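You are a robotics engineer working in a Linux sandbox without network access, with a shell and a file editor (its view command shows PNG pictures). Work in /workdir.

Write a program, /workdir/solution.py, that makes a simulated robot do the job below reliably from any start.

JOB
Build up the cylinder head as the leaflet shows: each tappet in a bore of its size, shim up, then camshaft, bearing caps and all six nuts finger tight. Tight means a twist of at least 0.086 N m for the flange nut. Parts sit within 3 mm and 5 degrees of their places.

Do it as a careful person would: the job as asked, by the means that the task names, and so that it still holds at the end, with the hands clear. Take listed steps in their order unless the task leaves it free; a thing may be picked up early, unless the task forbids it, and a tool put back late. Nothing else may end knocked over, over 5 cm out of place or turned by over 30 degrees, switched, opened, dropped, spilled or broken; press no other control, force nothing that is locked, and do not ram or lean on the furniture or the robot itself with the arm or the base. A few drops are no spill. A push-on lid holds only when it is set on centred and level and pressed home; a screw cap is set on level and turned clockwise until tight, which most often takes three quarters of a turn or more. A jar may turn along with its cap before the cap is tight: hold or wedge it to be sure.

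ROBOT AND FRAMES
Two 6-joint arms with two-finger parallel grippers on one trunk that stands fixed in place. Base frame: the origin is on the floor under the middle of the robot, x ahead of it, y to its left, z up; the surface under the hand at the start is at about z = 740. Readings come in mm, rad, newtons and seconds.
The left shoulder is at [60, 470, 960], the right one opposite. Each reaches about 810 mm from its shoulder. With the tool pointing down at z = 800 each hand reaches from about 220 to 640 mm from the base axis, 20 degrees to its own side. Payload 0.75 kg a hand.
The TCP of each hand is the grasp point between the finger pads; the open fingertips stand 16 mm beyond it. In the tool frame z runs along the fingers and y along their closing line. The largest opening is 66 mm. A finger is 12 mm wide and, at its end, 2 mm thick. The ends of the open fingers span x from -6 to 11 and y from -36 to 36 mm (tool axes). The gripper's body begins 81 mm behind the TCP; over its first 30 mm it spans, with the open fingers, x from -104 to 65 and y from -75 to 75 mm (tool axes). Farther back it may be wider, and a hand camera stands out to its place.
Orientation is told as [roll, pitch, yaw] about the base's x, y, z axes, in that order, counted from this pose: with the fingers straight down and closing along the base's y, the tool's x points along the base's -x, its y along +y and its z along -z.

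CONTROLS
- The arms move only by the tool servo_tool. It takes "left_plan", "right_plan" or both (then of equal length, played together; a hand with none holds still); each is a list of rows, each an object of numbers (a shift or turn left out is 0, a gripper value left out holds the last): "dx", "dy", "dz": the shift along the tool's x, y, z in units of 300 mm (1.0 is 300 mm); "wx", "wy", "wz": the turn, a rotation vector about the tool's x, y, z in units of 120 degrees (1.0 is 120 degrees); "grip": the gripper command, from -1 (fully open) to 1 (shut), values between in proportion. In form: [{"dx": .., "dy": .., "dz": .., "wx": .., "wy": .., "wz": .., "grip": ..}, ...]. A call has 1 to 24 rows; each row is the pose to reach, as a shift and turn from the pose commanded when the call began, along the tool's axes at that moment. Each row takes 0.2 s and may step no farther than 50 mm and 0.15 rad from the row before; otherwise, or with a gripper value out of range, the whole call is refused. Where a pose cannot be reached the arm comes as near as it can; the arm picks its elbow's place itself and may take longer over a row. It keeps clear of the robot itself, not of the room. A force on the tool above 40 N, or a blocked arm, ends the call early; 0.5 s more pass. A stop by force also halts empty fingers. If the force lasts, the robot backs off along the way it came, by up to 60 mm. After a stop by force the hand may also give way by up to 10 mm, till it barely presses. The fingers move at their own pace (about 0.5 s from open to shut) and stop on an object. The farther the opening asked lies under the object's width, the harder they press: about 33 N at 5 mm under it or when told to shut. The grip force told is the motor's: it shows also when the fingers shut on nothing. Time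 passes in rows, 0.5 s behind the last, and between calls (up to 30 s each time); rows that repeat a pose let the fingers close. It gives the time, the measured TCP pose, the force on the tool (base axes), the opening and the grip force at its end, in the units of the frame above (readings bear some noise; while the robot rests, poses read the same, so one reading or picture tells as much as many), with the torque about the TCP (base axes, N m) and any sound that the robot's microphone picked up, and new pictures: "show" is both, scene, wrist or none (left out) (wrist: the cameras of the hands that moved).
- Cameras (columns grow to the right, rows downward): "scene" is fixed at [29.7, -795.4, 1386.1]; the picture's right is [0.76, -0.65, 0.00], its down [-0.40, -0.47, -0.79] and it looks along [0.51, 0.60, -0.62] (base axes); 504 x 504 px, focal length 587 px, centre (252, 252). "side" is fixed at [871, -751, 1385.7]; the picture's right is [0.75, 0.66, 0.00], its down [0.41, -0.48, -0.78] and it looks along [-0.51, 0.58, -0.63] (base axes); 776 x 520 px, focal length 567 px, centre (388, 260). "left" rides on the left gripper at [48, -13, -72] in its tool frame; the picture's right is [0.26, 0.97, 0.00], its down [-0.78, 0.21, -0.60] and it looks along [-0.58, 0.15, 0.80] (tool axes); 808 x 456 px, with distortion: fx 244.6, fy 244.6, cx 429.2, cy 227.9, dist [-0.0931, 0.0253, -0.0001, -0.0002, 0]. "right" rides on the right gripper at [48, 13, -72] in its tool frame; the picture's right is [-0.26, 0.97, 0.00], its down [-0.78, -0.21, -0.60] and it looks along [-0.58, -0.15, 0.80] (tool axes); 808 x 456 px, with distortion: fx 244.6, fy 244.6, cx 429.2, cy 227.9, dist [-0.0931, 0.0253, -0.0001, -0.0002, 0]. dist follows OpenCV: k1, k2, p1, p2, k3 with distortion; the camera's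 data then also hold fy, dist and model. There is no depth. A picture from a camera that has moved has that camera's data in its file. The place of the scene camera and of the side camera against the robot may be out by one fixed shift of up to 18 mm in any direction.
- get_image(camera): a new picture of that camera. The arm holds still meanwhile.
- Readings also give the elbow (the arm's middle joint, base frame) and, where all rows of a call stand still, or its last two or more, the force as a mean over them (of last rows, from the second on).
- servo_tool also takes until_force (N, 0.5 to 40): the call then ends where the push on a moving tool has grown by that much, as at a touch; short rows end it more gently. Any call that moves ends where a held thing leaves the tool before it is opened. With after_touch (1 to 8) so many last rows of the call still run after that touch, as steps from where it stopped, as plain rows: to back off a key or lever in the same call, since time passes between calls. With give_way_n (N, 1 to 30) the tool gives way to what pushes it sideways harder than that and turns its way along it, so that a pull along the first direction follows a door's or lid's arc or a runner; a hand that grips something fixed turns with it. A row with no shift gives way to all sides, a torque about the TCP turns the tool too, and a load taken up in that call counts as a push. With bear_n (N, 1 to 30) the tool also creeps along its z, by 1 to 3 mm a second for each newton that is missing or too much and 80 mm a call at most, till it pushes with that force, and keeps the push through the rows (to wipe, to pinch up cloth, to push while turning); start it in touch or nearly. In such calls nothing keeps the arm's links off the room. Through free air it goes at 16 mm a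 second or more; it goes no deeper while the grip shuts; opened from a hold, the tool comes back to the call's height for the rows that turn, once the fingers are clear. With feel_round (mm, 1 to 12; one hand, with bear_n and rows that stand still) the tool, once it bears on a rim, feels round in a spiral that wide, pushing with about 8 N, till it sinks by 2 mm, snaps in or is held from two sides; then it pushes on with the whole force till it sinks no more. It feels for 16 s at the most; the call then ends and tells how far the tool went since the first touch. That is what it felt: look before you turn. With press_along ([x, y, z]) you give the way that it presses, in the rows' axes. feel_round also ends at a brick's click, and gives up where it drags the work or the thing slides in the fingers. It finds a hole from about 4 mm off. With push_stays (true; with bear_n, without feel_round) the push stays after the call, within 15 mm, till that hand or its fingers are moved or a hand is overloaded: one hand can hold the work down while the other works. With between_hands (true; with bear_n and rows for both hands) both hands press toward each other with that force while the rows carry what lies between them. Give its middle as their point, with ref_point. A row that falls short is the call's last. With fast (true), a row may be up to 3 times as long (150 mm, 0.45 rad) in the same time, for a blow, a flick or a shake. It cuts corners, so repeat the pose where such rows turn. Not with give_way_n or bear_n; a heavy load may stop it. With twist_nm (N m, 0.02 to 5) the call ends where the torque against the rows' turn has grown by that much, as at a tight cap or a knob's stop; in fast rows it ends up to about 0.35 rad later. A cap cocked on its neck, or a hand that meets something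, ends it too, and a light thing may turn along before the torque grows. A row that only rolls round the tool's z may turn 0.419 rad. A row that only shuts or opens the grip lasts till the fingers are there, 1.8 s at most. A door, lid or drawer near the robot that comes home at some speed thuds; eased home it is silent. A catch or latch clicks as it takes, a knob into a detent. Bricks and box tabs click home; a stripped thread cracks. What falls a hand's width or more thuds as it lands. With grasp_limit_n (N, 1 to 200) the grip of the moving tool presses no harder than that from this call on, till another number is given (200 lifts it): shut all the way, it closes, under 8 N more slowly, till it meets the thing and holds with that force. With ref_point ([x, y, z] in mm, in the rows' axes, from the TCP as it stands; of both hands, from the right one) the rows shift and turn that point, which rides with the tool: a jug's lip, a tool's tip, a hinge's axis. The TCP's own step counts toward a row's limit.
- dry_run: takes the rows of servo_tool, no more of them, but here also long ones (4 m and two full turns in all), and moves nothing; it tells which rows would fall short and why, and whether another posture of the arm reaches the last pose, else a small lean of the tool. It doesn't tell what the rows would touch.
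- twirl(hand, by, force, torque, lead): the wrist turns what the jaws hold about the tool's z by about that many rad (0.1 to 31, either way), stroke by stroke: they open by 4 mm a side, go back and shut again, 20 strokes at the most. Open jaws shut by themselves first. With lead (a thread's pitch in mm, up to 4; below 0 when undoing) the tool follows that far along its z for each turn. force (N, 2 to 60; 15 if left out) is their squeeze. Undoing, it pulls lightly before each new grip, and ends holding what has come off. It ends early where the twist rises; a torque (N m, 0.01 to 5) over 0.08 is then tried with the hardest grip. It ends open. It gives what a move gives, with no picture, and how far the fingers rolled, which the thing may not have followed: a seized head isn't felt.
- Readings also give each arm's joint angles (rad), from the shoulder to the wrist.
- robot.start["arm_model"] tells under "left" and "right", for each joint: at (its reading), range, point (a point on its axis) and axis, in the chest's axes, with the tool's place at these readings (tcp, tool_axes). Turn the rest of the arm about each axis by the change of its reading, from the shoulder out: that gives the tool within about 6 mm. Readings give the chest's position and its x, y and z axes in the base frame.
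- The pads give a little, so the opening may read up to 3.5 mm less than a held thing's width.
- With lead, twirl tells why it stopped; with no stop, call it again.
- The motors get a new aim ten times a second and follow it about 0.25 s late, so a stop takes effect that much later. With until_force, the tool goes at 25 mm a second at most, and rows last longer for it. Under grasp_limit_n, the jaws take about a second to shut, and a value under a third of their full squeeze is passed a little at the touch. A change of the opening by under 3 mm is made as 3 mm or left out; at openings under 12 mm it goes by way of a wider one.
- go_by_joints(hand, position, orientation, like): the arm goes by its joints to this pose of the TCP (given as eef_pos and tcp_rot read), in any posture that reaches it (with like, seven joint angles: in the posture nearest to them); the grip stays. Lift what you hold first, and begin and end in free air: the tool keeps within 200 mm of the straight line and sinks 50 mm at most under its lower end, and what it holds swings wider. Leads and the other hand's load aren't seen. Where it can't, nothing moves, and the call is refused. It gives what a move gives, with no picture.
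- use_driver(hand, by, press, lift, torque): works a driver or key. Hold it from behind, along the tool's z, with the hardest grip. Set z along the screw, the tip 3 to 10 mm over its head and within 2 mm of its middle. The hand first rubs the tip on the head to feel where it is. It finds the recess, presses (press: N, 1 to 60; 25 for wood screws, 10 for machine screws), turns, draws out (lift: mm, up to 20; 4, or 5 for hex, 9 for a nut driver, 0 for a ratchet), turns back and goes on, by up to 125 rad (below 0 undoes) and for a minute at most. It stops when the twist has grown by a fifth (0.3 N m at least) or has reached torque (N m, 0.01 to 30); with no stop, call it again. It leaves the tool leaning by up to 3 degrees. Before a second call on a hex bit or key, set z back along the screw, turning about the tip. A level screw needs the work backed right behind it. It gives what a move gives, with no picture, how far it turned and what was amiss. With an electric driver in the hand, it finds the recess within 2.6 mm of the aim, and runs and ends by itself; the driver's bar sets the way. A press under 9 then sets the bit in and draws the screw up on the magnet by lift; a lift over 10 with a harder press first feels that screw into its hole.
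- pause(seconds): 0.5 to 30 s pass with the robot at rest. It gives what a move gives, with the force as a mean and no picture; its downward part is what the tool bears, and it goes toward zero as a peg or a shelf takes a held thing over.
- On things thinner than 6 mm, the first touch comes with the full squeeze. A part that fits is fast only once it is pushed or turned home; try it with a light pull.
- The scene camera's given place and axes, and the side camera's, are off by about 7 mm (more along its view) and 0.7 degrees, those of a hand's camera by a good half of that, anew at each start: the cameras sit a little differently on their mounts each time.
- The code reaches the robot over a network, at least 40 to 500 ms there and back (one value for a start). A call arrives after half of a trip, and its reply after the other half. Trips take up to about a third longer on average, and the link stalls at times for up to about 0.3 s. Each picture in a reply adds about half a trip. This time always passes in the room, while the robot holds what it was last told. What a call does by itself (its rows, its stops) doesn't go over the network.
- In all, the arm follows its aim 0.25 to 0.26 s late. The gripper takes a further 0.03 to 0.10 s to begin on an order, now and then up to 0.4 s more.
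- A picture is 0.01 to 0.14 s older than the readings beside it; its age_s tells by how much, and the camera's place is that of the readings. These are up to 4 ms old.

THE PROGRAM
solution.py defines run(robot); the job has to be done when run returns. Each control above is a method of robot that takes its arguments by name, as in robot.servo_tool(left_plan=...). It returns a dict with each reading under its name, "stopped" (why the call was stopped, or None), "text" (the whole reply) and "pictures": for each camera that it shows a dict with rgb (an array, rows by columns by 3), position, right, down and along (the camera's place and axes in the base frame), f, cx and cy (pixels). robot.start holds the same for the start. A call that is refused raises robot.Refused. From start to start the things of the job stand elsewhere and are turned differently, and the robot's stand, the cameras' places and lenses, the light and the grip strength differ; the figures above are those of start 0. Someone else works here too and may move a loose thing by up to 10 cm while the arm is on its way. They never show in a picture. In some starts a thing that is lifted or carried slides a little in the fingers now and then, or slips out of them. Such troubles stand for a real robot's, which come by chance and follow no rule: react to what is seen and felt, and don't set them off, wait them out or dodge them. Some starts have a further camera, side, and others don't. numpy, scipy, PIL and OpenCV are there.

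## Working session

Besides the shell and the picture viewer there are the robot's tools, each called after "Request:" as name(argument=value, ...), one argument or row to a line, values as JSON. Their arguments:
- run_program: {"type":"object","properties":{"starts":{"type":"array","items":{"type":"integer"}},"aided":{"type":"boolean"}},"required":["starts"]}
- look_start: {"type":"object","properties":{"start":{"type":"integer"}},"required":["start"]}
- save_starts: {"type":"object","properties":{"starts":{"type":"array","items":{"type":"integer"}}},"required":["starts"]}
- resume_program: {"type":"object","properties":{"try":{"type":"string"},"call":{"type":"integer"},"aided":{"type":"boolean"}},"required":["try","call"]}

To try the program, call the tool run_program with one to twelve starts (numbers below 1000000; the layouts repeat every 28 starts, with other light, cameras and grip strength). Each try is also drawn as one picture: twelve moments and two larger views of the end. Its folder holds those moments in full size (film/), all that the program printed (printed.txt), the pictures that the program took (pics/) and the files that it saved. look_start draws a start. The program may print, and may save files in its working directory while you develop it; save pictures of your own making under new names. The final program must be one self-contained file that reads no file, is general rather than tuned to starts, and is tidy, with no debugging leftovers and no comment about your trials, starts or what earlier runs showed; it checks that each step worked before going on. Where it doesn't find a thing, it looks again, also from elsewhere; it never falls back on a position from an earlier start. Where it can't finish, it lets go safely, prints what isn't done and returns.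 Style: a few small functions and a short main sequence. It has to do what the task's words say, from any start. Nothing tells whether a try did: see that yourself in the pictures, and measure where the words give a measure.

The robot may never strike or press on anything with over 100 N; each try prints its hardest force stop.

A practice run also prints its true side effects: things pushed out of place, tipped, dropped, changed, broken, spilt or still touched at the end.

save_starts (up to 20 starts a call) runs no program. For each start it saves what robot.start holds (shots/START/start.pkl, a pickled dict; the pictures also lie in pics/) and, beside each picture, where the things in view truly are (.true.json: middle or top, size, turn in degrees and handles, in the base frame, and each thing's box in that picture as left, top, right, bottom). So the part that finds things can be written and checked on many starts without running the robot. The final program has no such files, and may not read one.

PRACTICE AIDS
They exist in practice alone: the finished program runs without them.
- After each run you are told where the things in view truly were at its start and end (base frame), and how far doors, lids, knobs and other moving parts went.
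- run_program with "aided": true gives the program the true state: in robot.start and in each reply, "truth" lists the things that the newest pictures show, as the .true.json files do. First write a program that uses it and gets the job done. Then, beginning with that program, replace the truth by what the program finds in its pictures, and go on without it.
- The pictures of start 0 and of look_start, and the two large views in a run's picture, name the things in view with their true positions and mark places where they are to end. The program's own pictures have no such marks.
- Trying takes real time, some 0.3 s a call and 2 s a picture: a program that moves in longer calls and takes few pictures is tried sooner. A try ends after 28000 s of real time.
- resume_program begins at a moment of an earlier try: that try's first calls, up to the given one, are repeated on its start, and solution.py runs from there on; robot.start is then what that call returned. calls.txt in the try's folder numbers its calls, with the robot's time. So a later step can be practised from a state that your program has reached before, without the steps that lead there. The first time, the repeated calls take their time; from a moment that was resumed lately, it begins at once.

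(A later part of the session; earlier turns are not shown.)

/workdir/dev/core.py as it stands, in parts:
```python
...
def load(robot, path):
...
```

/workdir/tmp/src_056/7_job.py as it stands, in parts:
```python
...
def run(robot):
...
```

Request:
run_program(
  starts=[224,225,226,227,228,229,230,231,232,233,234,235],
)

```text
start 224: the program ran to its end; ended at 2311 s after 1174 calls; force stops 0; side effects: none; picture: runs/056_start224/film.png
truly, at the start (base frame, mm): large tappet middle [434.0, 218.0, 757.0], turned -73.0 degrees; small tappet middle [455.0, 152.0, 757.0], turned -73.0 degrees; large tappet middle [396.0, 133.0, 757.0], turned -73.0 degrees; small tappet middle [493.0, 237.0, 757.0], turned -73.0 degrees; large tappet middle [375.0, 200.0, 757.0], turned -73.0 degrees; small tappet middle [514.0, 170.0, 757.0], turned -73.0 degrees; camshaft middle [334.0, -122.0, 780.0], turned -93.0 degrees; bearing cap middle [611.0, -399.0, 754.0], turned -104.0 degrees; bearing cap middle [597.0, -455.0, 754.0], turned -104.0 degrees; bearing cap middle [583.0, -511.0, 754.0], turned -104.0 degrees; flange nut middle [534.0, -379.0, 750.0], turned -104.0 degrees; flange nut middle [490.0, -368.0, 750.0], turned -104.0 degrees; flange nut middle [520.0, -436.0, 750.0], turned -104.0 degrees; flange nut middle [475.0, -424.0, 750.0], turned -104.0 degrees; flange nut middle [506.0, -492.0, 750.0], turned -104.0 degrees; flange nut middle [461.0, -481.0, 750.0], turned -104.0 degrees
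truly, at the end (base frame, mm): large tappet middle [500.0, -42.0, 811.0], turned 172.0 degrees; small tappet middle [500.0, -278.0, 811.0], turned -12.0 degrees; large tappet middle [500.0, -226.0, 811.0], turned 167.0 degrees; small tappet middle [500.0, -94.0, 811.0], turned -44.0 degrees; large tappet middle [500.0, -134.0, 811.0], turned 13.0 degrees; small tappet middle [500.0, -186.0, 811.0], turned -42.0 degrees; camshaft middle [500.0, -142.0, 842.0], turned -90.0 degrees; bearing cap middle [500.0, -252.0, 852.0], turned -91.0 degrees; bearing cap middle [500.0, -160.0, 852.0], turned -90.0 degrees; bearing cap middle [500.0, -68.0, 852.0], turned -90.0 degrees; flange nut middle [523.0, -160.0, 868.0], turned -126.0 degrees; flange nut middle [523.0, -252.0, 868.0], turned 93.0 degrees; flange nut middle [477.0, -252.0, 868.0], turned 143.0 degrees; flange nut middle [523.0, -68.0, 868.0], turned -168.0 degrees; flange nut middle [477.0, -68.0, 868.0], turned -179.0 degrees; flange nut middle [477.0, -160.0, 868.0], turned 52.0 degrees

start 225: the program ran to its end; ended at 2666 s after 1235 calls; force stops 0; side effects: none; picture: runs/056_start225/film.png
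truly, at the start (base frame, mm): large tappet middle [408.0, 280.0, 757.0], turned -100.0 degrees; small tappet middle [396.0, 211.0, 757.0], turned -100.0 degrees; large tappet middle [335.0, 222.0, 757.0], turned -100.0 degrees; small tappet middle [469.0, 269.0, 757.0], turned -100.0 degrees; large tappet middle [347.0, 291.0, 757.0], turned -100.0 degrees; small tappet middle [457.0, 200.0, 757.0], turned -100.0 degrees; camshaft middle [543.0, -148.0, 763.0], turned -94.0 degrees; bearing cap middle [450.0, -435.0, 754.0], turned -118.0 degrees; bearing cap middle [422.0, -486.0, 754.0], turned -118.0 degrees; bearing cap middle [395.0, -537.0, 754.0], turned -118.0 degrees; flange nut middle [380.0, -397.0, 750.0], turned -118.0 degrees; flange nut middle [340.0, -375.0, 750.0], turned -118.0 degrees; flange nut middle [353.0, -448.0, 750.0], turned -118.0 degrees; flange nut middle [312.0, -426.0, 750.0], turned -118.0 degrees; flange nut middle [325.0, -499.0, 750.0], turned -118.0 degrees; flange nut middle [285.0, -478.0, 750.0], turned -118.0 degrees
truly, at the end (base frame, mm): large tappet middle [400.0, -84.0, 811.0], turned 122.0 degrees; small tappet middle [400.0, -136.0, 811.0], turned -15.0 degrees; large tappet middle [400.0, -176.0, 811.0], turned -115.0 degrees; small tappet middle [400.0, -44.0, 811.0], turned 39.0 degrees; large tappet middle [400.0, 8.0, 811.0], turned 20.0 degrees; small tappet middle [400.0, -228.0, 811.0], turned 143.0 degrees; camshaft middle [400.0, -91.0, 842.0], turned -90.0 degrees; bearing cap middle [400.0, -202.0, 852.0], turned -90.0 degrees; bearing cap middle [400.0, -111.0, 852.0], turned -90.0 degrees; bearing cap middle [400.0, -18.0, 852.0], turned 89.0 degrees; flange nut middle [423.0, -110.0, 868.0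], turned 148.0 degrees; flange nut middle [423.0, -202.0, 868.0], turned -36.0 degrees; flange nut middle [377.0, -202.0, 868.0], turned 18.0 degrees; flange nut middle [423.0, -18.0, 868.0], turned 109.0 degrees; flange nut middle [377.0, -18.0, 868.0], turned 89.0 degrees; flange nut middle [377.0, -110.0, 868.0], turned 79.0 degrees
Only one hand can take the camshaft where it lies; this is more than its rated payload.

start 226: the program ran to its end; ended at 2350 s after 1096 calls; force stops 0; side effects: none; picture: runs/056_start226/film.png
truly, at the start (base frame, mm): large tappet middle [382.0, 295.0, 757.0], turned -102.0 degrees; small tappet middle [368.0, 226.0, 757.0], turned -102.0 degrees; large tappet middle [307.0, 239.0, 757.0], turned -102.0 degrees; small tappet middle [443.0, 282.0, 757.0], turned -102.0 degrees; large tappet middle [321.0, 308.0, 757.0], turned -102.0 degrees; small tappet middle [428.0, 214.0, 757.0], turned -102.0 degrees; camshaft middle [293.0, -45.0, 780.0], turned -93.0 degrees; bearing cap middle [532.0, -298.0, 754.0], turned -94.0 degrees; bearing cap middle [528.0, -356.0, 754.0], turned -94.0 degrees; bearing cap middle [524.0, -414.0, 754.0], turned -94.0 degrees; flange nut middle [453.0, -293.0, 750.0], turned -94.0 degrees; flange nut middle [407.0, -290.0, 750.0], turned -94.0 degrees; flange nut middle [449.0, -351.0, 750.0], turned -94.0 degrees; flange nut middle [403.0, -347.0, 750.0], turned -94.0 degrees; flange nut middle [445.0, -408.0, 750.0], turned -94.0 degrees; flange nut middle [399.0, -405.0, 750.0], turned -94.0 degrees
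truly, at the end (base frame, mm): large tappet middle [450.0, -34.0, 811.0], turned 4.0 degrees; small tappet middle [450.0, -86.0, 811.0], turned -9.0 degrees; large tappet middle [450.0, -126.0, 811.0], turned 175.0 degrees; small tappet middle [450.0, 6.0, 811.0], turned -11.0 degrees; large tappet middle [450.0, 58.0, 811.0], turned -3.0 degrees; small tappet middle [450.0, -178.0, 811.0], turned -39.0 degrees; camshaft middle [450.0, -42.0, 842.0], turned -90.0 degrees; bearing cap middle [450.0, -152.0, 852.0], turned -89.0 degrees; bearing cap middle [450.0, -60.0, 852.0], turned -90.0 degrees; bearing cap middle [450.0, 31.0, 852.0], turned 90.0 degrees; flange nut middle [473.0, -152.0, 868.0], turned -176.0 degrees; flange nut middle [473.0, -60.0, 868.0], turned 174.0 degrees; flange nut middle [473.0, 32.0, 868.0], turned -156.0 degrees; flange nut middle [427.0, -152.0, 868.0], turned 25.0 degrees; flange nut middle [427.0, 32.0, 868.0], turned -166.0 degrees; flange nut middle [427.0, -60.0, 868.0], turned 172.0 degrees

start 227: the program ran to its end; ended at 2205 s after 1107 calls; force stops 0; side effects: none; picture: runs/056_start227/film.png
truly, at the start (base frame, mm): large tappet middle [411.0, 238.0, 757.0], turned -75.0 degrees; small tappet middle [429.0, 170.0, 757.0], turned -75.0 degrees; large tappet middle [369.0, 154.0, 757.0], turned -75.0 degrees; small tappet middle [470.0, 254.0, 757.0], turned -75.0 degrees; large tappet middle [351.0, 222.0, 757.0], turned -75.0 degrees; small tappet middle [489.0, 187.0, 757.0], turned -75.0 degrees; camshaft middle [361.0, -143.0, 780.0], turned -92.0 degrees; bearing cap middle [500.0, -387.0, 754.0], turned -59.0 degrees; bearing cap middle [530.0, -437.0, 754.0], turned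 -59.0 degrees; bearing cap middle [560.0, -487.0, 754.0], turned -59.0 degrees; flange nut middle [432.0, -428.0, 750.0], turned -59.0 degrees; flange nut middle [393.0, -452.0, 750.0], turned -59.0 degrees; flange nut middle [462.0, -478.0, 750.0], turned -59.0 degrees; flange nut middle [423.0, -501.0, 750.0], turned -59.0 degrees; flange nut middle [492.0, -527.0, 750.0], turned -59.0 degrees; flange nut middle [453.0, -551.0, 750.0], turned -59.0 degrees
truly, at the end (base frame, mm): large tappet middle [500.0, -84.0, 811.0], turned -176.0 degrees; small tappet middle [500.0, -228.0, 811.0], turned -149.0 degrees; large tappet middle [500.0, -176.0, 811.0], turned 160.0 degrees; small tappet middle [500.0, -44.0, 811.0], turned -30.0 degrees; large tappet middle [500.0, 8.0, 811.0], turned 23.0 degrees; small tappet middle [500.0, -136.0, 811.0], turned -50.0 degrees; camshaft middle [500.0, -92.0, 842.0], turned -90.0 degrees; bearing cap middle [500.0, -201.0, 852.0], turned -90.0 degrees; bearing cap middle [500.0, -110.0, 852.0], turned -91.0 degrees; bearing cap middle [500.0, -18.0, 852.0], turned -90.0 degrees; flange nut middle [523.0, -202.0, 868.0], turned -131.0 degrees; flange nut middle [523.0, -110.0, 868.0], turned 89.0 degrees; flange nut middle [523.0, -18.0, 868.0], turned -121.0 degrees; flange nut middle [477.0, -202.0, 868.0], turned 78.0 degrees; flange nut middle [477.0, -110.0, 868.0], turned 78.0 degrees; flange nut middle [477.0, -18.0, 868.0], turned -113.0 degrees

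start 228: the program ran to its end; ended at 2603 s after 1154 calls; force stops 0; side effects: none; picture: runs/056_start228/film.png
truly, at the start (base frame, mm): large tappet middle [489.0, 311.0, 757.0], turned -124.0 degrees; small tappet middle [450.0, 253.0, 757.0], turned -124.0 degrees; large tappet middle [398.0, 288.0, 757.0], turned -124.0 degrees; small tappet middle [540.0, 277.0, 757.0], turned -124.0 degrees; large tappet middle [438.0, 346.0, 757.0], turned -124.0 degrees; small tappet middle [501.0, 219.0, 757.0], turned -124.0 degrees; camshaft middle [455.0, -244.0, 763.0], turned 175.0 degrees; bearing cap middle [528.0, -318.0, 754.0], turned -97.0 degrees; bearing cap middle [521.0, -375.0, 754.0], turned -97.0 degrees; bearing cap middle [513.0, -433.0, 754.0], turned -97.0 degrees; flange nut middle [450.0, -307.0, 750.0], turned -97.0 degrees; flange nut middle [404.0, -301.0, 750.0], turned -97.0 degrees; flange nut middle [442.0, -365.0, 750.0], turned -97.0 degrees; flange nut middle [397.0, -359.0, 750.0], turned -97.0 degrees; flange nut middle [435.0, -422.0, 750.0], turned -97.0 degrees; flange nut middle [389.0, -417.0, 750.0], turned -97.0 degrees
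truly, at the end (base frame, mm): large tappet middle [450.0, 16.0, 811.0], turned -110.0 degrees; small tappet middle [450.0, -36.0, 811.0], turned 171.0 degrees; large tappet middle [450.0, -76.0, 811.0], turned -69.0 degrees; small tappet middle [450.0, 56.0, 811.0], turned -16.0 degrees; large tappet middle [450.0, 108.0, 811.0], turned -35.0 degrees; small tappet middle [450.0, -128.0, 811.0], turned -111.0 degrees; camshaft middle [450.0, 9.0, 842.0], turned -90.0 degrees; bearing cap middle [450.0, -102.0, 852.0], turned -91.0 degrees; bearing cap middle [450.0, -11.0, 852.0], turned -90.0 degrees; bearing cap middle [450.0, 82.0, 852.0], turned 90.0 degrees; flange nut middle [473.0, -102.0, 868.0], turned 178.0 degrees; flange nut middle [473.0, -10.0, 868.0], turned 169.0 degrees; flange nut middle [473.0, 82.0, 868.0], turned 18.0 degrees; flange nut middle [427.0, 82.0, 868.0], turned -140.0 degrees; flange nut middle [427.0, -10.0, 868.0], turned 169.0 degrees; flange nut middle [427.0, -102.0, 868.0], turned 77.0 degrees
Only one hand can take the camshaft where it lies; this is more than its rated payload.

start 229: the program ran to its end; ended at 2627 s after 1152 calls; force stops 0; side effects: none; picture: runs/056_start229/film.png
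truly, at the start (base frame, mm): large tappet middle [563.0, 269.0, 757.0], turned -115.0 degrees; small tappet middle [533.0, 206.0, 757.0], turned -115.0 degrees; large tappet middle [477.0, 232.0, 757.0], turned -115.0 degrees; small tappet middle [619.0, 243.0, 757.0], turned -115.0 degrees; large tappet middle [507.0, 296.0, 757.0], turned -115.0 degrees; small tappet middle [589.0, 179.0, 757.0], turned -115.0 degrees; camshaft middle [318.0, -101.0, 780.0], turned -84.0 degrees; bearing cap middle [540.0, -385.0, 754.0], turned -76.0 degrees; bearing cap middle [554.0, -442.0, 754.0], turned -76.0 degrees; bearing cap middle [568.0, -498.0, 754.0], turned -76.0 degrees; flange nut middle [463.0, -404.0, 750.0], turned -76.0 degrees; flange nut middle [419.0, -415.0, 750.0], turned -76.0 degrees; flange nut middle [477.0, -461.0, 750.0], turned -76.0 degrees; flange nut middle [433.0, -472.0, 750.0], turned -76.0 degrees; flange nut middle [491.0, -517.0, 750.0], turned -76.0 degrees; flange nut middle [447.0, -528.0, 750.0], turned -76.0 degrees
truly, at the end (base frame, mm): large tappet middle [500.0, -84.0, 811.0], turned -106.0 degrees; small tappet middle [500.0, -136.0, 811.0], turned -148.0 degrees; large tappet middle [500.0, -176.0, 811.0], turned 19.0 degrees; small tappet middle [500.0, -44.0, 811.0], turned -163.0 degrees; large tappet middle [500.0, 8.0, 811.0], turned -107.0 degrees; small tappet middle [500.0, -228.0, 811.0], turned -139.0 degrees; camshaft middle [500.0, -92.0, 842.0], turned -90.0 degrees; bearing cap middle [500.0, -202.0, 852.0], turned -91.0 degrees; bearing cap middle [500.0, -110.0, 852.0], turned -91.0 degrees; bearing cap middle [500.0, -18.0, 852.0], turned -90.0 degrees; flange nut middle [523.0, -202.0, 868.0],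 turned 167.0 degrees; flange nut middle [523.0, -110.0, 868.0], turned 159.0 degrees; flange nut middle [523.0, -18.0, 868.0], turned -122.0 degrees; flange nut middle [477.0, -202.0, 868.0], turned 19.0 degrees; flange nut middle [477.0, -110.0, 868.0], turned 58.0 degrees; flange nut middle [477.0, -18.0, 868.0], turned 68.0 degrees

start 230: the program ran to its end; ended at 2507 s after 1253 calls; force stops 0; side effects: none; picture: runs/056_start230/film.png
truly, at the start (base frame, mm): large tappet middle [633.0, 299.0, 757.0], turned -83.0 degrees; small tappet middle [642.0, 229.0, 757.0], turned -83.0 degrees; large tappet middle [581.0, 221.0, 757.0], turned -83.0 degrees; small tappet middle [695.0, 307.0, 757.0], turned -83.0 degrees; large tappet middle [572.0, 291.0, 757.0], turned -83.0 degrees; small tappet middle [704.0, 237.0, 757.0], turned -83.0 degrees; camshaft middle [374.0, -35.0, 780.0], turned -99.0 degrees; bearing cap middle [599.0, -361.0, 754.0], turned -99.0 degrees; bearing cap middle [591.0, -418.0, 754.0], turned -99.0 degrees; bearing cap middle [582.0, -476.0, 754.0], turned -99.0 degrees; flange nut middle [521.0, -349.0, 750.0], turned -99.0 degrees; flange nut middle [476.0, -342.0, 750.0], turned -99.0 degrees; flange nut middle [513.0, -406.0, 750.0], turned -99.0 degrees; flange nut middle [467.0, -400.0, 750.0], turned -99.0 degrees; flange nut middle [504.0, -464.0, 750.0], turned -99.0 degrees; flange nut middle [459.0, -457.0, 750.0], turned -99.0 degrees
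truly, at the end (base frame, mm): large tappet middle [550.0, 58.0, 811.0], turned -157.0 degrees; small tappet middle [550.0, -86.0, 811.0], turned -72.0 degrees; large tappet middle [550.0, -126.0, 811.0], turned -21.0 degrees; small tappet middle [550.0, 6.0, 811.0], turned -73.0 degrees; large tappet middle [550.0, -34.0, 811.0], turned -72.0 degrees; small tappet middle [550.0, -178.0, 811.0], turned -56.0 degrees; camshaft middle [550.0, -42.0, 842.0], turned -90.0 degrees; bearing cap middle [550.0, -153.0, 852.0], turned -90.0 degrees; bearing cap middle [550.0, -60.0, 852.0], turned -90.0 degrees; bearing cap middle [550.0, 31.0, 852.0], turned -90.0 degrees; flange nut middle [573.0, -152.0, 868.0], turned -31.0 degrees; flange nut middle [573.0, -60.0, 868.0], turned -171.0 degrees; flange nut middle [573.0, 32.0, 868.0], turned 1.0 degrees; flange nut middle [527.0, -152.0, 868.0], turned 169.0 degrees; flange nut middle [527.0, -60.0, 868.0], turned -2.0 degrees; flange nut middle [527.0, 32.0, 868.0], turned 8.0 degrees

start 231: the program ran to its end; ended at 2693 s after 1166 calls; force stops 0; side effects: none; picture: runs/056_start231/film.png
truly, at the start (base frame, mm): large tappet middle [388.0, 378.0, 757.0], turned -80.0 degrees; small tappet middle [401.0, 309.0, 757.0], turned -80.0 degrees; large tappet middle [340.0, 298.0, 757.0], turned -80.0 degrees; small tappet middle [449.0, 389.0, 757.0], turned -80.0 degrees; large tappet middle [327.0, 367.0, 757.0], turned -80.0 degrees; small tappet middle [462.0, 320.0, 757.0], turned -80.0 degrees; camshaft middle [365.0, 62.0, 780.0], turned -89.0 degrees; bearing cap middle [527.0, -175.0, 754.0], turned -72.0 degrees; bearing cap middle [546.0, -230.0, 754.0], turned -72.0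 degrees; bearing cap middle [564.0, -285.0, 754.0], turned -72.0 degrees; flange nut middle [452.0, -200.0, 750.0], turned -72.0 degrees; flange nut middle [409.0, -215.0, 750.0], turned -72.0 degrees; flange nut middle [471.0, -255.0, 750.0], turned -72.0 degrees; flange nut middle [427.0, -270.0, 750.0], turned -72.0 degrees; flange nut middle [489.0, -310.0, 750.0], turned -72.0 degrees; flange nut middle [445.0, -325.0, 750.0], turned -72.0 degrees
truly, at the end (base frame, mm): large tappet middle [500.0, 66.0, 811.0], turned 30.0 degrees; small tappet middle [500.0, -78.0, 811.0], turned -138.0 degrees; large tappet middle [500.0, -26.0, 811.0], turned 19.0 degrees; small tappet middle [500.0, 106.0, 811.0], turned -102.0 degrees; large tappet middle [500.0, 158.0, 811.0], turned 31.0 degrees; small tappet middle [500.0, 14.0, 811.0], turned -122.0 degrees; camshaft middle [500.0, 58.0, 842.0], turned -90.0 degrees; bearing cap middle [500.0, -53.0, 852.0], turned -90.0 degrees; bearing cap middle [500.0, 40.0, 852.0], turned 90.0 degrees; bearing cap middle [500.0, 132.0, 852.0], turned 90.0 degrees; flange nut middle [523.0, -52.0, 868.0], turned 13.0 degrees; flange nut middle [523.0, 40.0, 868.0], turned 24.0 degrees; flange nut middle [523.0, 132.0, 868.0], turned -4.0 degrees; flange nut middle [477.0, -52.0, 868.0], turned -176.0 degrees; flange nut middle [477.0, 40.0, 868.0], turned 15.0 degrees; flange nut middle [477.0, 132.0, 868.0], turned 25.0 degrees

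start 232: the program ran to its end; ended at 2879 s after 1363 calls; force stops 0; side effects: none; picture: runs/056_start232/film.png
truly, at the start (base frame, mm): large tappet middle [495.0, 288.0, 757.0], turned -57.0 degrees; small tappet middle [533.0, 229.0, 757.0], turned -57.0 degrees; large tappet middle [481.0, 195.0, 757.0], turned -57.0 degrees; small tappet middle [547.0, 321.0, 757.0], turned -57.0 degrees; large tappet middle [443.0, 254.0, 757.0], turned -57.0 degrees; small tappet middle [585.0, 262.0, 757.0], turned -57.0 degrees; camshaft middle [371.0, -91.0, 780.0], turned -89.0 degrees; bearing cap middle [647.0, -370.0, 754.0], turned -109.0 degrees; bearing cap middle [628.0, -425.0, 754.0], turned -109.0 degrees; bearing cap middle [609.0, -479.0, 754.0], turned -109.0 degrees; flange nut middle [572.0, -344.0, 750.0], turned -109.0 degrees; flange nut middle [529.0, -329.0, 750.0], turned -109.0 degrees; flange nut middle [553.0, -399.0, 750.0], turned -109.0 degrees; flange nut middle [510.0, -383.0, 750.0], turned -109.0 degrees; flange nut middle [534.0, -453.0, 750.0], turned -109.0 degrees; flange nut middle [491.0, -438.0, 750.0], turned -109.0 degrees
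truly, at the end (base frame, mm): large tappet middle [550.0, 58.0, 811.0], turned -170.0 degrees; small tappet middle [550.0, 6.0, 811.0], turned 78.0 degrees; large tappet middle [550.0, -126.0, 811.0], turned -70.0 degrees; small tappet middle [550.0, -86.0, 811.0], turned 31.0 degrees; large tappet middle [550.0, -34.0, 811.0], turned -16.0 degrees; small tappet middle [550.0, -178.0, 811.0], turned 19.0 degrees; camshaft middle [550.0, -41.0, 842.0], turned -90.0 degrees; bearing cap middle [550.0, -153.0, 852.0], turned -90.0 degrees; bearing cap middle [550.0, -60.0, 852.0], turned -91.0 degrees; bearing cap middle [550.0, 31.0, 852.0], turned -90.0 degrees; flange nut middle [573.0, -60.0, 868.0], turned -72.0 degrees; flange nut middle [573.0, -152.0, 868.0], turned -1.0 degrees; flange nut middle [527.0, -152.0, 868.0], turned -71.0 degrees; flange nut middle [573.0, 32.0, 868.0], turned 168.0 degrees; flange nut middle [527.0, 32.0, 868.0], turned 10.0 degrees; flange nut middle [527.0, -60.0, 868.0], turned -1.0 degrees

start 233: the program ran to its end; ended at 2446 s after 1157 calls; force stops 0; side effects: none; picture: runs/056_start233/film.png
truly, at the start (base frame, mm): large tappet middle [499.0, 229.0, 757.0], turned -121.0 degrees; small tappet middle [463.0, 169.0, 757.0], turned -121.0 degrees; large tappet middle [409.0, 201.0, 757.0], turned -121.0 degrees; small tappet middle [552.0, 197.0, 757.0], turned -121.0 degrees; large tappet middle [446.0, 261.0, 757.0], turned -121.0 degrees; small tappet middle [516.0, 137.0, 757.0], turned -121.0 degrees; camshaft middle [274.0, -62.0, 780.0], turned -93.0 degrees; bearing cap middle [444.0, -397.0, 754.0], turned -103.0 degrees; bearing cap middle [431.0, -453.0, 754.0], turned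 -103.0 degrees; bearing cap middle [418.0, -510.0, 754.0], turned -103.0 degrees; flange nut middle [367.0, -379.0, 750.0], turned -103.0 degrees; flange nut middle [322.0, -369.0, 750.0], turned -103.0 degrees; flange nut middle [354.0, -436.0, 750.0], turned -103.0 degrees; flange nut middle [309.0, -425.0, 750.0], turned -103.0 degrees; flange nut middle [341.0, -492.0, 750.0], turned -103.0 degrees; flange nut middle [296.0, -482.0, 750.0], turned -103.0 degrees
truly, at the end (base frame, mm): large tappet middle [450.0, -84.0, 811.0], turned 119.0 degrees; small tappet middle [450.0, -136.0, 811.0], turned -92.0 degrees; large tappet middle [450.0, -176.0, 811.0], turned -31.0 degrees; small tappet middle [450.0, -44.0, 811.0], turned -163.0 degrees; large tappet middle [450.0, 8.0, 811.0], turned 86.0 degrees; small tappet middle [450.0, -228.0, 811.0], turned -138.0 degrees; camshaft middle [450.0, -91.0, 842.0], turned -90.0 degrees; bearing cap middle [450.0, -203.0, 852.0], turned -90.0 degrees; bearing cap middle [450.0, -111.0, 852.0], turned 90.0 degrees; bearing cap middle [450.0, -18.0, 852.0], turned 89.0 degrees; flange nut middle [473.0, -202.0, 868.0], turned 24.0 degrees; flange nut middle [473.0, -110.0, 868.0], turned 91.0 degrees; flange nut middle [473.0, -18.0, 868.0], turned 113.0 degrees; flange nut middle [427.0, -202.0, 868.0], turned -36.0 degrees; flange nut middle [427.0, -110.0, 868.0], turned 84.0 degrees; flange nut middle [427.0, -18.0, 868.0], turned 173.0 degrees

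start 234: the program ran to its end; ended at 2704 s after 1244 calls; force stops 0; side effects: none; picture: runs/056_start234/film.png
truly, at the start (base frame, mm): large tappet middle [509.0, 360.0, 757.0], turned -100.0 degrees; small tappet middle [497.0, 291.0, 757.0], turned -100.0 degrees; large tappet middle [436.0, 302.0, 757.0], turned -100.0 degrees; small tappet middle [570.0, 350.0, 757.0], turned -100.0 degrees; large tappet middle [448.0, 371.0, 757.0], turned -100.0 degrees; small tappet middle [558.0, 281.0, 757.0], turned -100.0 degrees; camshaft middle [327.0, 52.0, 780.0], turned -89.0 degrees; bearing cap middle [577.0, -233.0, 754.0], turned -74.0 degrees; bearing cap middle [594.0, -289.0, 754.0], turned -74.0 degrees; bearing cap middle [610.0, -345.0, 754.0], turned -74.0 degrees; flange nut middle [502.0, -255.0, 750.0], turned -74.0 degrees; flange nut middle [457.0, -268.0, 750.0], turned -74.0 degrees; flange nut middle [518.0, -311.0, 750.0], turned -74.0 degrees; flange nut middle [474.0, -324.0, 750.0], turned -74.0 degrees; flange nut middle [534.0, -367.0, 750.0], turned -74.0 degrees; flange nut middle [490.0, -380.0, 750.0], turned -74.0 degrees
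truly, at the end (base frame, mm): large tappet middle [500.0, 66.0, 811.0], turned 124.0 degrees; small tappet middle [500.0, 14.0, 811.0], turned 20.0 degrees; large tappet middle [500.0, -26.0, 811.0], turned 119.0 degrees; small tappet middle [500.0, 106.0, 811.0], turned 7.0 degrees; large tappet middle [500.0, 158.0, 811.0], turned -10.0 degrees; small tappet middle [500.0, -78.0, 811.0], turned -93.0 degrees; camshaft middle [500.0, 59.0, 842.0], turned -90.0 degrees; bearing cap middle [500.0, -52.0, 852.0], turned -90.0 degrees; bearing cap middle [500.0, 39.0, 852.0], turned 90.0 degrees; bearing cap middle [500.0, 132.0, 852.0], turned 90.0 degrees; flange nut middle [523.0, -52.0, 868.0], turned 8.0 degrees; flange nut middle [523.0, 40.0, 868.0], turned 20.0 degrees; flange nut middle [523.0, 132.0, 868.0], turned -21.0 degrees; flange nut middle [477.0, -52.0, 868.0], turned 178.0 degrees; flange nut middle [477.0, 40.0, 868.0], turned -112.0 degrees; flange nut middle [477.0, 132.0, 868.0], turned 18.0 degrees

start 235: the program ran to its end; ended at 2476 s after 1268 calls; force stops 0; side effects: none; picture: runs/056_start235/film.png
truly, at the start (base frame, mm): large tappet middle [531.0, 259.0, 757.0], turned -71.0 degrees; small tappet middle [554.0, 193.0, 757.0], turned -71.0 degrees; large tappet middle [496.0, 173.0, 757.0], turned -71.0 degrees; small tappet middle [590.0, 279.0, 757.0], turned -71.0 degrees; large tappet middle [473.0, 239.0, 757.0], turned -71.0 degrees; small tappet middle [613.0, 213.0, 757.0], turned -71.0 degrees; camshaft middle [458.0, -117.0, 780.0], turned -91.0 degrees; bearing cap middle [628.0, -371.0, 754.0], turned -98.0 degrees; bearing cap middle [620.0, -429.0, 754.0], turned -98.0 degrees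; bearing cap middle [612.0, -486.0, 754.0], turned -98.0 degrees; flange nut middle [550.0, -361.0, 750.0], turned -98.0 degrees; flange nut middle [504.0, -355.0, 750.0], turned -98.0 degrees; flange nut middle [542.0, -418.0, 750.0], turned -98.0 degrees; flange nut middle [496.0, -412.0, 750.0], turned -98.0 degrees; flange nut middle [534.0, -476.0, 750.0], turned -98.0 degrees; flange nut middle [488.0, -469.0, 750.0], turned -98.0 degrees
truly, at the end (base frame, mm): large tappet middle [600.0, 8.0, 811.0], turned -160.0 degrees; small tappet middle [600.0, -228.0, 811.0], turned 17.0 degrees; large tappet middle [600.0, -176.0, 811.0], turned 180.0 degrees; small tappet middle [600.0, -44.0, 811.0], turned -101.0 degrees; large tappet middle [600.0, -84.0, 811.0], turned -4.0 degrees; small tappet middle [600.0, -136.0, 811.0], turned 8.0 degrees; camshaft middle [600.0, -91.0, 842.0], turned -90.0 degrees; bearing cap middle [600.0, -203.0, 852.0], turned -90.0 degrees; bearing cap middle [600.0, -111.0, 852.0], turned -90.0 degrees; bearing cap middle [600.0, -18.0, 852.0], turned -90.0 degrees; flange nut middle [623.0, -202.0, 868.0], turned 0.0 degrees; flange nut middle [623.0, -110.0, 868.0], turned -11.0 degrees; flange nut middle [623.0, -18.0, 868.0], turned 3.0 degrees; flange nut middle [577.0, -202.0, 868.0], turned 169.0 degrees; flange nut middle [577.0, -110.0, 868.0], turned -2.0 degrees; flange nut middle [577.0, -18.0, 868.0], turned 179.0 degrees
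```

```bash
cd /workdir; ls runs/056_start225 runs/056_start225/film; for d in runs/056_*; do echo $d $(cat $d/printed.txt | wc -l); done; head -c 1500 runs/056_start225/calls.txt; echo; tail -5 runs/056_start225/calls.txt
```

```text
runs/056_start225:
calls.txt
film
film.png
pics
printed.txt
solution.py

runs/056_start225/film:
00_0s.png
01_47s.png
02_139s.png
03_227s.png
04_366s.png
05_692s.png
06_867s.png
07_1192s.png
08_1474s.png
09_1820s.png
10_2485s.png
11_2666s.png
runs/056_start224 0
runs/056_start225 1
runs/056_start226 0
runs/056_start227 0
runs/056_start228 1
runs/056_start229 0
runs/056_start230 0
runs/056_start231 0
runs/056_start232 0
runs/056_start233 0
runs/056_start234 0
runs/056_start235 0
1 2.5 s go_by_joints
2 3.7 s servo_tool
3 3.9 s get_image
4 5.2 s servo_tool
5 5.4 s get_image
6 7.3 s go_by_joints
7 8.5 s servo_tool
8 8.7 s get_image
9 10.4 s servo_tool
10 10.6 s get_image
11 13.8 s servo_tool
12 13.9 s get_image
13 16.2 s servo_tool
14 16.4 s get_image
15 18.9 s servo_tool
16 19.1 s get_image
17 23.1 s servo_tool
18 23.3 s get_image
19 25.3 s servo_tool
20 25.5 s get_image
21 29.1 s servo_tool
22 29.2 s get_image
23 33.7 s servo_tool
24 36.1 s servo_tool
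25 36.3 s get_image
26 38.7 s servo_tool
27 38.9 s get_image
28 41.5 s servo_tool
29 41.6 s get_image
30 46.7 s servo_tool
31 46.9 s get_image
32 50.1 s servo_tool
33 50.2 s get_image
34 53.9 s servo_tool
35 54.2 s get_image
36 59.2 s servo_tool
37 61.6 s servo_tool
38 61.7 s get_image
39 73.4 s servo_tool
40 73.5 s get_image
41 77.0 s servo_tool
42 78.6 s servo_tool
43 78.8 s get_image
44 81.4 s servo_tool
45 83.1 s servo_tool
46 83.2 s get_image
47 85.2 s servo_tool
48 86.8 s servo_tool
49 87.0 s get_image
50 98.9 s servo_tool
51 100.6 s servo_tool
52 103.8 s servo_tool
53 104.7 s go_by_joints
54 104.9 s get_image
55 106.1 s servo_tool
56 108.0 s servo_tool
57 108.2 s get_image
58 109.4 s servo_tool
59 110.5 s servo_tool
60 110.6 s get_image
61 112.2 s servo_tool
62 114.1 s servo_tool
63 114.2 s get_image
64 117.2 s servo_tool
65 122.5 s servo_tool
66 124.3 s servo_tool
67 124.5 s get_image
68 126.2 s servo_tool
69 126.3 s get_image
70 127.7 s servo_tool
71 128.7 s servo_tool
72 129.8 s servo_tool
73 1
1231 2659.2 s servo_tool
1232 2659.4 s get_image
1233 2660.5 s servo_tool
1234 2661.6 s servo_tool
1235 2665.8 s servo_tool
```

View /workdir/runs/056_start225/film.png

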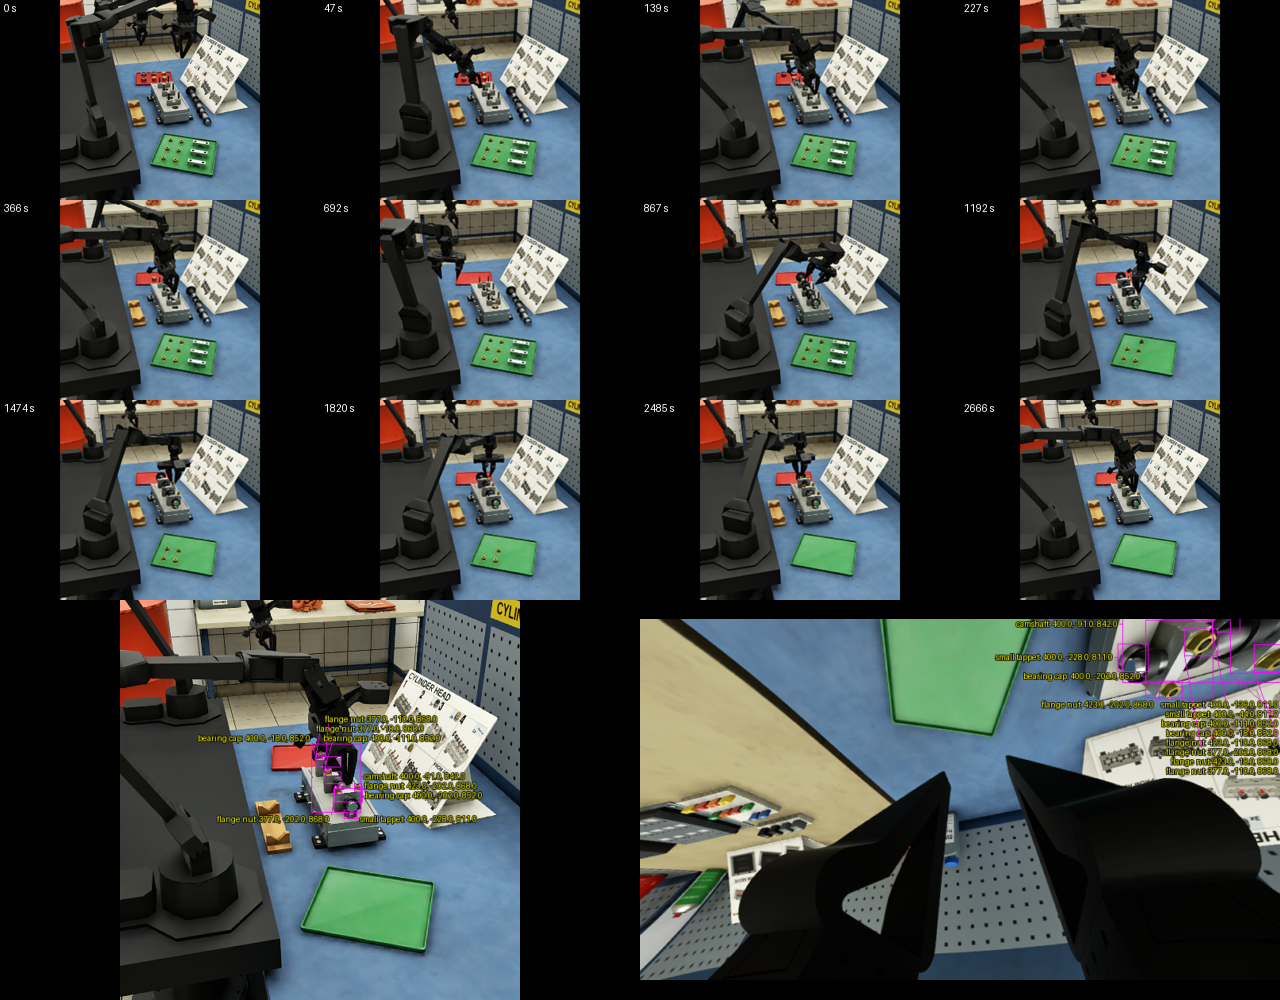

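View /workdir/runs/056_start228/film.png

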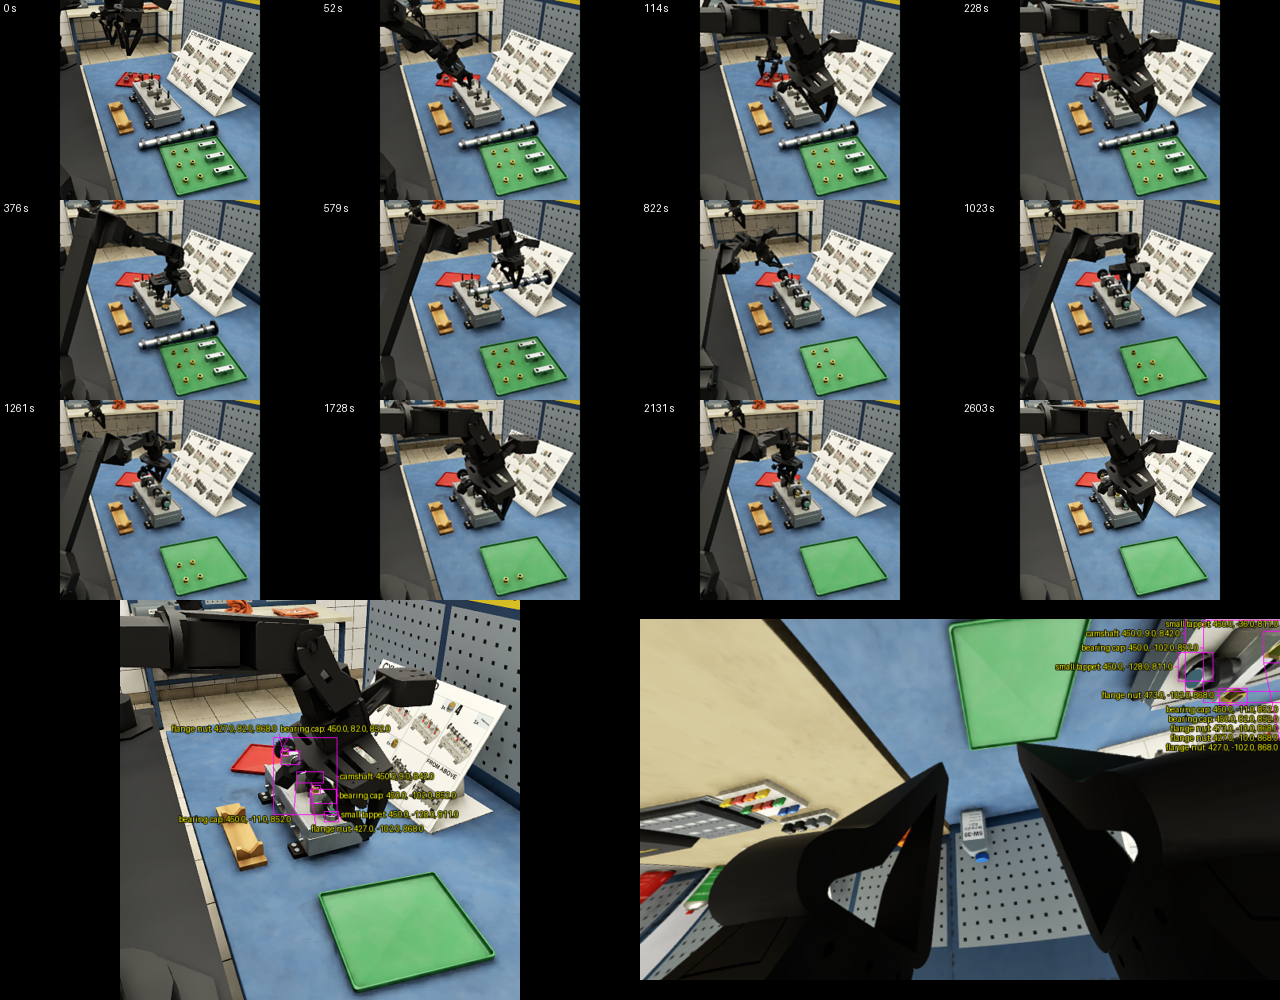

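```bash
cd /workdir && for d in runs/056_*; do echo "$d: $(grep -v -E '^[0-9]+ [0-9.]+ s (servo_tool|get_image|go_by_joints)$' $d/calls.txt | tr '\n' '|' | cut -c1-600)  pics $(ls $d/pics | grep -c png)"; done; ls runs/056_start232/pics | head -8; ls runs/056_start232/pics | tail -4; cat runs/056_start232/pics/$(ls runs/056_start232/pics | grep json | tail -1); cat dev/sheet.py
```

```text
runs/056_start224:   pics 224
runs/056_start225:   pics 235
runs/056_start226:   pics 213
runs/056_start227:   pics 214
runs/056_start228:   pics 220
runs/056_start229:   pics 224
runs/056_start230:   pics 241
runs/056_start231:   pics 227
runs/056_start232:   pics 261
runs/056_start233:   pics 223
runs/056_start234:   pics 235
runs/056_start235:   pics 235
000_left.json
000_left.png
000_right.json
000_right.png
000_scene.json
000_scene.png
000_side.json
000_side.png
931_right.json
931_right.png
936_right.json
936_right.png
{"position": [505.8, -103.1, 961.5], "right": [-0.4047, 0.9047, 0.1337], "down": [0.4904, 0.0912, 0.8667], "along": [0.7719, 0.4164, -0.4805], "f": 244.6, "cx": 429.2, "cy": 227.9, "fy": 244.6, "dist": [-0.0931, 0.0253, -0.0001, -0.0002, 0], "model": "radial", "age_s": 0.029}import sys,glob; sys.path.insert(0,'/workdir/dev')
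from core import *
def sheet(run,calls,out,k=3,half=70,draw=True):
    ims=[]
    for v in kept('/tmp/store/'+run,min(calls),max(calls)):
        d=v.info
        if d['call'] in calls and d['kind']:
            K=KIND[d['kind']];F=d['frame']
            im=drawn(v,[(K.shape,F)] if draw else [],k,(carried(F,(K.shape.low+K.shape.high)/2),half));cv2.putText(im,'%s %d'%(d['tag'],d['call']),(5,15),0,.5,(0,255,255));ims.append(im)
    while len(ims)%3: ims.append(ims[0]*0)
    cv2.imwrite(out,np.vstack([np.hstack(ims[i:i+3]) for i in range(0,len(ims),3)]))
if __name__=='__main__': sheet(sys.argv[1],eval(sys.argv[2]),'/workdir/tmp/z.png',*map(eval,sys.argv[3:]))
```

```bash
cd /workdir && cat > tmp/a.py <<'E'
import glob,json,os,numpy as np
for d in sorted(glob.glob('/workdir/runs/056_*')):
    rows=[]
    for f in glob.glob(d+'/pics/*.json'):
        b=os.path.basename(f)[:-5]; n,c=b.split('_')[:2]
        if c in('left','right'):
            j=json.load(open(f)); rows.append((int(n),c,np.array(j['position']),np.array(j['along'])))
    rows.sort(key=lambda r:r[0])
    s=[(n,c[0],p.round().astype(int).tolist()) for n,c,p,a in rows if a[2]<-0.93 and p[2]>985]
    print(d[-3:],rows[-1][0],' '.join('%d%s%s'%(n,c,p if n>60 else '') for n,c,p in s))
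E
python3 tmp/a.py
```

```text
224 1240 
225 1305 696r[420, -216, 1005] 699r[422, -226, 998] 706r[424, -224, 1002] 721r[423, -226, 1007] 909r[434, -6, 1005] 911r[434, -9, 988] 912r[434, -9, 988] 923r[435, -9, 1011] 1009r[377, -222, 999] 1026r[376, -223, 1007] 1111r[389, -121, 1001] 1130r[390, -122, 1007] 1218r[391, -27, 1002] 1239r[394, -28, 1008]
226 1164 532r[460, 20, 1005] 534r[463, 20, 993] 535r[463, 20, 993] 551r[464, 22, 990]
227 1171 
228 1221 684r[476, 5, 1004] 686r[476, 6, 986] 704r[478, 7, 1013] 790r[454, 81, 1004] 926r[437, -100, 1006] 944r[440, -101, 1014] 1042r[429, 18, 998] 1059r[429, 18, 1009] 1143r[429, 94, 1006] 1145r[428, 96, 991] 1146r[428, 96, 991] 1154r[430, 98, 1012]
229 1220 
230 1319 
231 1236 
232 1433 912r[582, -76, 997] 931r[583, -76, 1001]
233 1225 585r[488, -32, 1008] 587r[489, -34, 988] 589r[490, -33, 987] 599r[489, -36, 1009] 724r[494, -122, 1003] 742r[497, -123, 1009] 826r[487, -8, 996] 847r[488, -6, 1006] 938r[429, -224, 1003] 958r[431, -224, 1012] 1042r[450, -121, 1002] 1057r[450, -122, 1010] 1142r[440, -7, 999] 1158r[439, -8, 1009]
234 1315 
235 1336 
```

```bash
cd /workdir && grep -n -A14 "def vantage" src/4_arm.py; cat > tmp/a.py <<'E'
import glob,json,os,numpy as np,itertools
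heads={224:(500,-160),225:(400,-110),226:(450,-60),227:(500,-110),228:(450,-10),229:(500,-110),230:(550,-60),231:(500,40),232:(550,-60),233:(450,-110),234:(500,40),235:(600,-110)}
for d in sorted(glob.glob('/workdir/runs/056_*')):
    rows=[];h=np.array(heads[int(d[-3:])])
    for f in glob.glob(d+'/pics/*.json'):
        b=os.path.basename(f)[:-5]; n,c=b.split('_')[:2]
        if c in('left','right'):
            j=json.load(open(f));R=np.array([j['right'],j['down'],j['along']]).T
            s=1 if c=='left' else -1
            Rt=np.array([[0.26*s,.97,0],[-.78,.21*s,-.6],[-.58,.15*s,.8]]).T
            T=R@np.linalg.inv(Rt); tcp=np.array(j['position'])-T@[48,-13*s,-72]
            rows.append((int(n),c,tcp))
    rows.sort(key=lambda r:r[0])
    def tag(r):
        n,c,p=r
        over=abs(p[0]-h[0])<60 and abs(p[1]-h[1])<175
        if over and p[2]<950: return 'H'
        if p[2]<880: return 'p'
        return 'S'
    out=[]
    for k,g in itertools.groupby(rows,tag):
        g=list(g); out.append('%s%d'%(k,len(g))+('@%d'%g[0][0] if k=='S' else ''))
    print(d[-3:],' '.join(out))
E
python3 tmp/a.py
```

```text
300:    def vantage(self, target, distance, tilt=25 * DEG, swerve=0.0, spin=0.0):
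301-        """A pose that shows the target from that far, or from as near as the arm reaches."""
302-        for lower in np.arange(0, 1, 0.05):
303-            tool = pointing(self.bearing(target) + swerve, tilt - lower) @ turn(spin * Z)
304-            tool = shift(target - carried(tool, self.mount[:3, 3] + distance * unit(Z - 0.3 * X))) @ tool
305-            tool = self.drawn_in(tool, EASY_REACH)
306-            if self.room(tool) > 0.05:
307-                return tool
308-        raise Trouble("no place to look from")
309-
310-    def view(self):
311-        picture = self.robot.get_image(camera=self.side)["pictures"][self.side]
312-        return View(picture, self.tool @ self.mount, [(finger_shape(self.opening), self.tool)])
313-
314-    def find_mount(self):
224 S7@0 H1 S1@18 H1 S4@23 H1 S9@37 p4 H5 p4 H12 p4 H5 p4 H12 p4 H12 p4 H12 p8 H13 S1@506 p4 H5 p4 H5 p4 H5 p4 H7 p5 H7 p4 H7 p4 H7 p4 H7 p4 H7
225 S7@0 H1 S1@19 H1 S4@24 H1 S8@39 p4 H12 p4 H5 p4 H5 p4 S1@244 p5 H12 p4 H12 p4 H12 p2 S2@469 p3 S2@494 p4 H9 S1@563 p4 H5 p4 H5 p4 H5 p4 H3 p1 H7 p5 H7 p4 H7 p4 H7 p4 H7 p5 H7
226 S9@0 H1 S4@24 H1 S9@39 p4 H5 p4 H5 p4 H5 p4 H12 p4 H12 p4 H12 p8 H9 S1@438 p4 H5 p4 H5 p4 H5 p5 H7 p4 H7 p4 H7 p4 H7 p4 H7 p4 H7
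227 S7@0 H1 S1@18 H1 S4@24 H1 S8@37 p4 H5 p4 H5 p4 H5 p4 H12 p4 H12 p4 H12 p8 H9 S1@458 p4 H5 p4 H5 p4 H5 p4 H7 p4 H7 p5 H7 p4 H7 p5 H7 p5 H7
228 S9@0 H1 S4@24 H1 S8@39 p4 H5 p4 H5 p4 H5 p4 H12 p4 H12 p4 H5 p4 H9 S1@421 p4 H5 p4 H5 p11 H5 p5 H7 p4 H7 p4 H1 p9 H7 p4 H7 p6 H7 p4 H7
229 S7@0 H1 S1@19 H1 S4@24 H1 S9@39 p4 H12 p4 H5 p4 H5 p4 H13 p4 H12 p4 H12 p8 H9 S1@502 p4 H5 p4 H5 p4 H5 p5 H7 p4 H7 p4 H7 p1 S1@921 p5 H7 p4 H7 p4 H7
230 S9@0 H1 S4@23 H1 S14@37 p3 S1@101 p5 H12 p4 H5 p4 H5 p1 S1@275 p5 H12 p4 H12 p4 H12 p8 H9 S1@575 p4 H5 p4 H5 p11 H5 p5 H7 p4 H7 p4 H7 p5 H7 p4 H7 p4 H7
231 S9@0 H1 S4@24 H1 S10@39 p4 H5 p4 H5 p4 H5 p4 H12 p4 H12 p4 H5 p8 H9 S1@423 p4 H5 p11 H5 p11 H5 p4 H7 p4 H7 p11 H7 p4 H7 p4 H7 p4 H7
232 S9@0 H1 S4@24 H1 S9@38 p4 H12 p4 H5 p4 H5 p3 S1@253 p1 S1@260 p19 H12 p4 H12 S1@468 p19 H12 p8 H9 S1@689 p4 H5 p4 H5 p4 H5 p4 H7 p4 H7 p4 H12 p4 H7 p4 H7 p4 H7
233 S7@0 H1 S1@19 H1 S4@24 H1 S11@38 p4 H12 p4 H5 p4 H5 p4 H12 p4 H12 p4 H12 p8 H9 S1@488 p4 H5 p4 H5 p4 H5 p4 H7 p5 H7 p4 H7 p5 H7 p4 H7 p4 H7
234 S9@0 H1 S4@24 H1 S9@39 p4 H11 p4 H5 p4 H5 p4 H12 p4 H12 p4 H5 p8 H9 S1@479 p4 H5 p11 H5 p11 H5 p4 H7 p4 H10 p11 H7 p4 H7 p4 H7 p4 H7
235 S7@0 H1 S6@18 H1 S9@37 p4 H14 p4 H12 p4 H5 p4 H12 p4 H12 p4 H12 p8 H9 S1@593 p4 H5 p4 H5 p11 H5 p4 H7 p4 H7 p4 H7 p4 H7 p4 H7 p4 H7
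```

```bash
cd /workdir && cat > tmp/b.py <<'E'
import glob,os,sys,cv2,numpy as np
def strip(run,at,before=4,after=2):
    fs=sorted((int(os.path.basename(f).split('_')[0]),f) for f in glob.glob('/workdir/runs/%s/pics/*.png'%run) if 'left' in f or 'right' in f)
    i=[n for n,_ in fs].index(at);ims=[]
    for n,f in fs[i-before:i+after]:
        im=cv2.imread(f)[40:420,230:630];im=cv2.resize(im,(300,285),interpolation=cv2.INTER_AREA)
        cv2.putText(im,'%s %s'%(run[-3:],os.path.basename(f)[:-4]),(4,14),0,.5,(0,255,255));ims.append(im)
    return np.hstack(ims)
cv2.imwrite('/workdir/tmp/z.png',np.vstack([strip('056_start%d'%s,a) for s,a in eval(sys.argv[1])]))
E
python3 tmp/b.py "[(225,244),(225,469),(225,494),(229,921)]"; cp tmp/z.png tmp/a.png; python3 tmp/b.py "[(230,101),(230,275),(232,253),(232,468)]"
```

```text
(no output)
```

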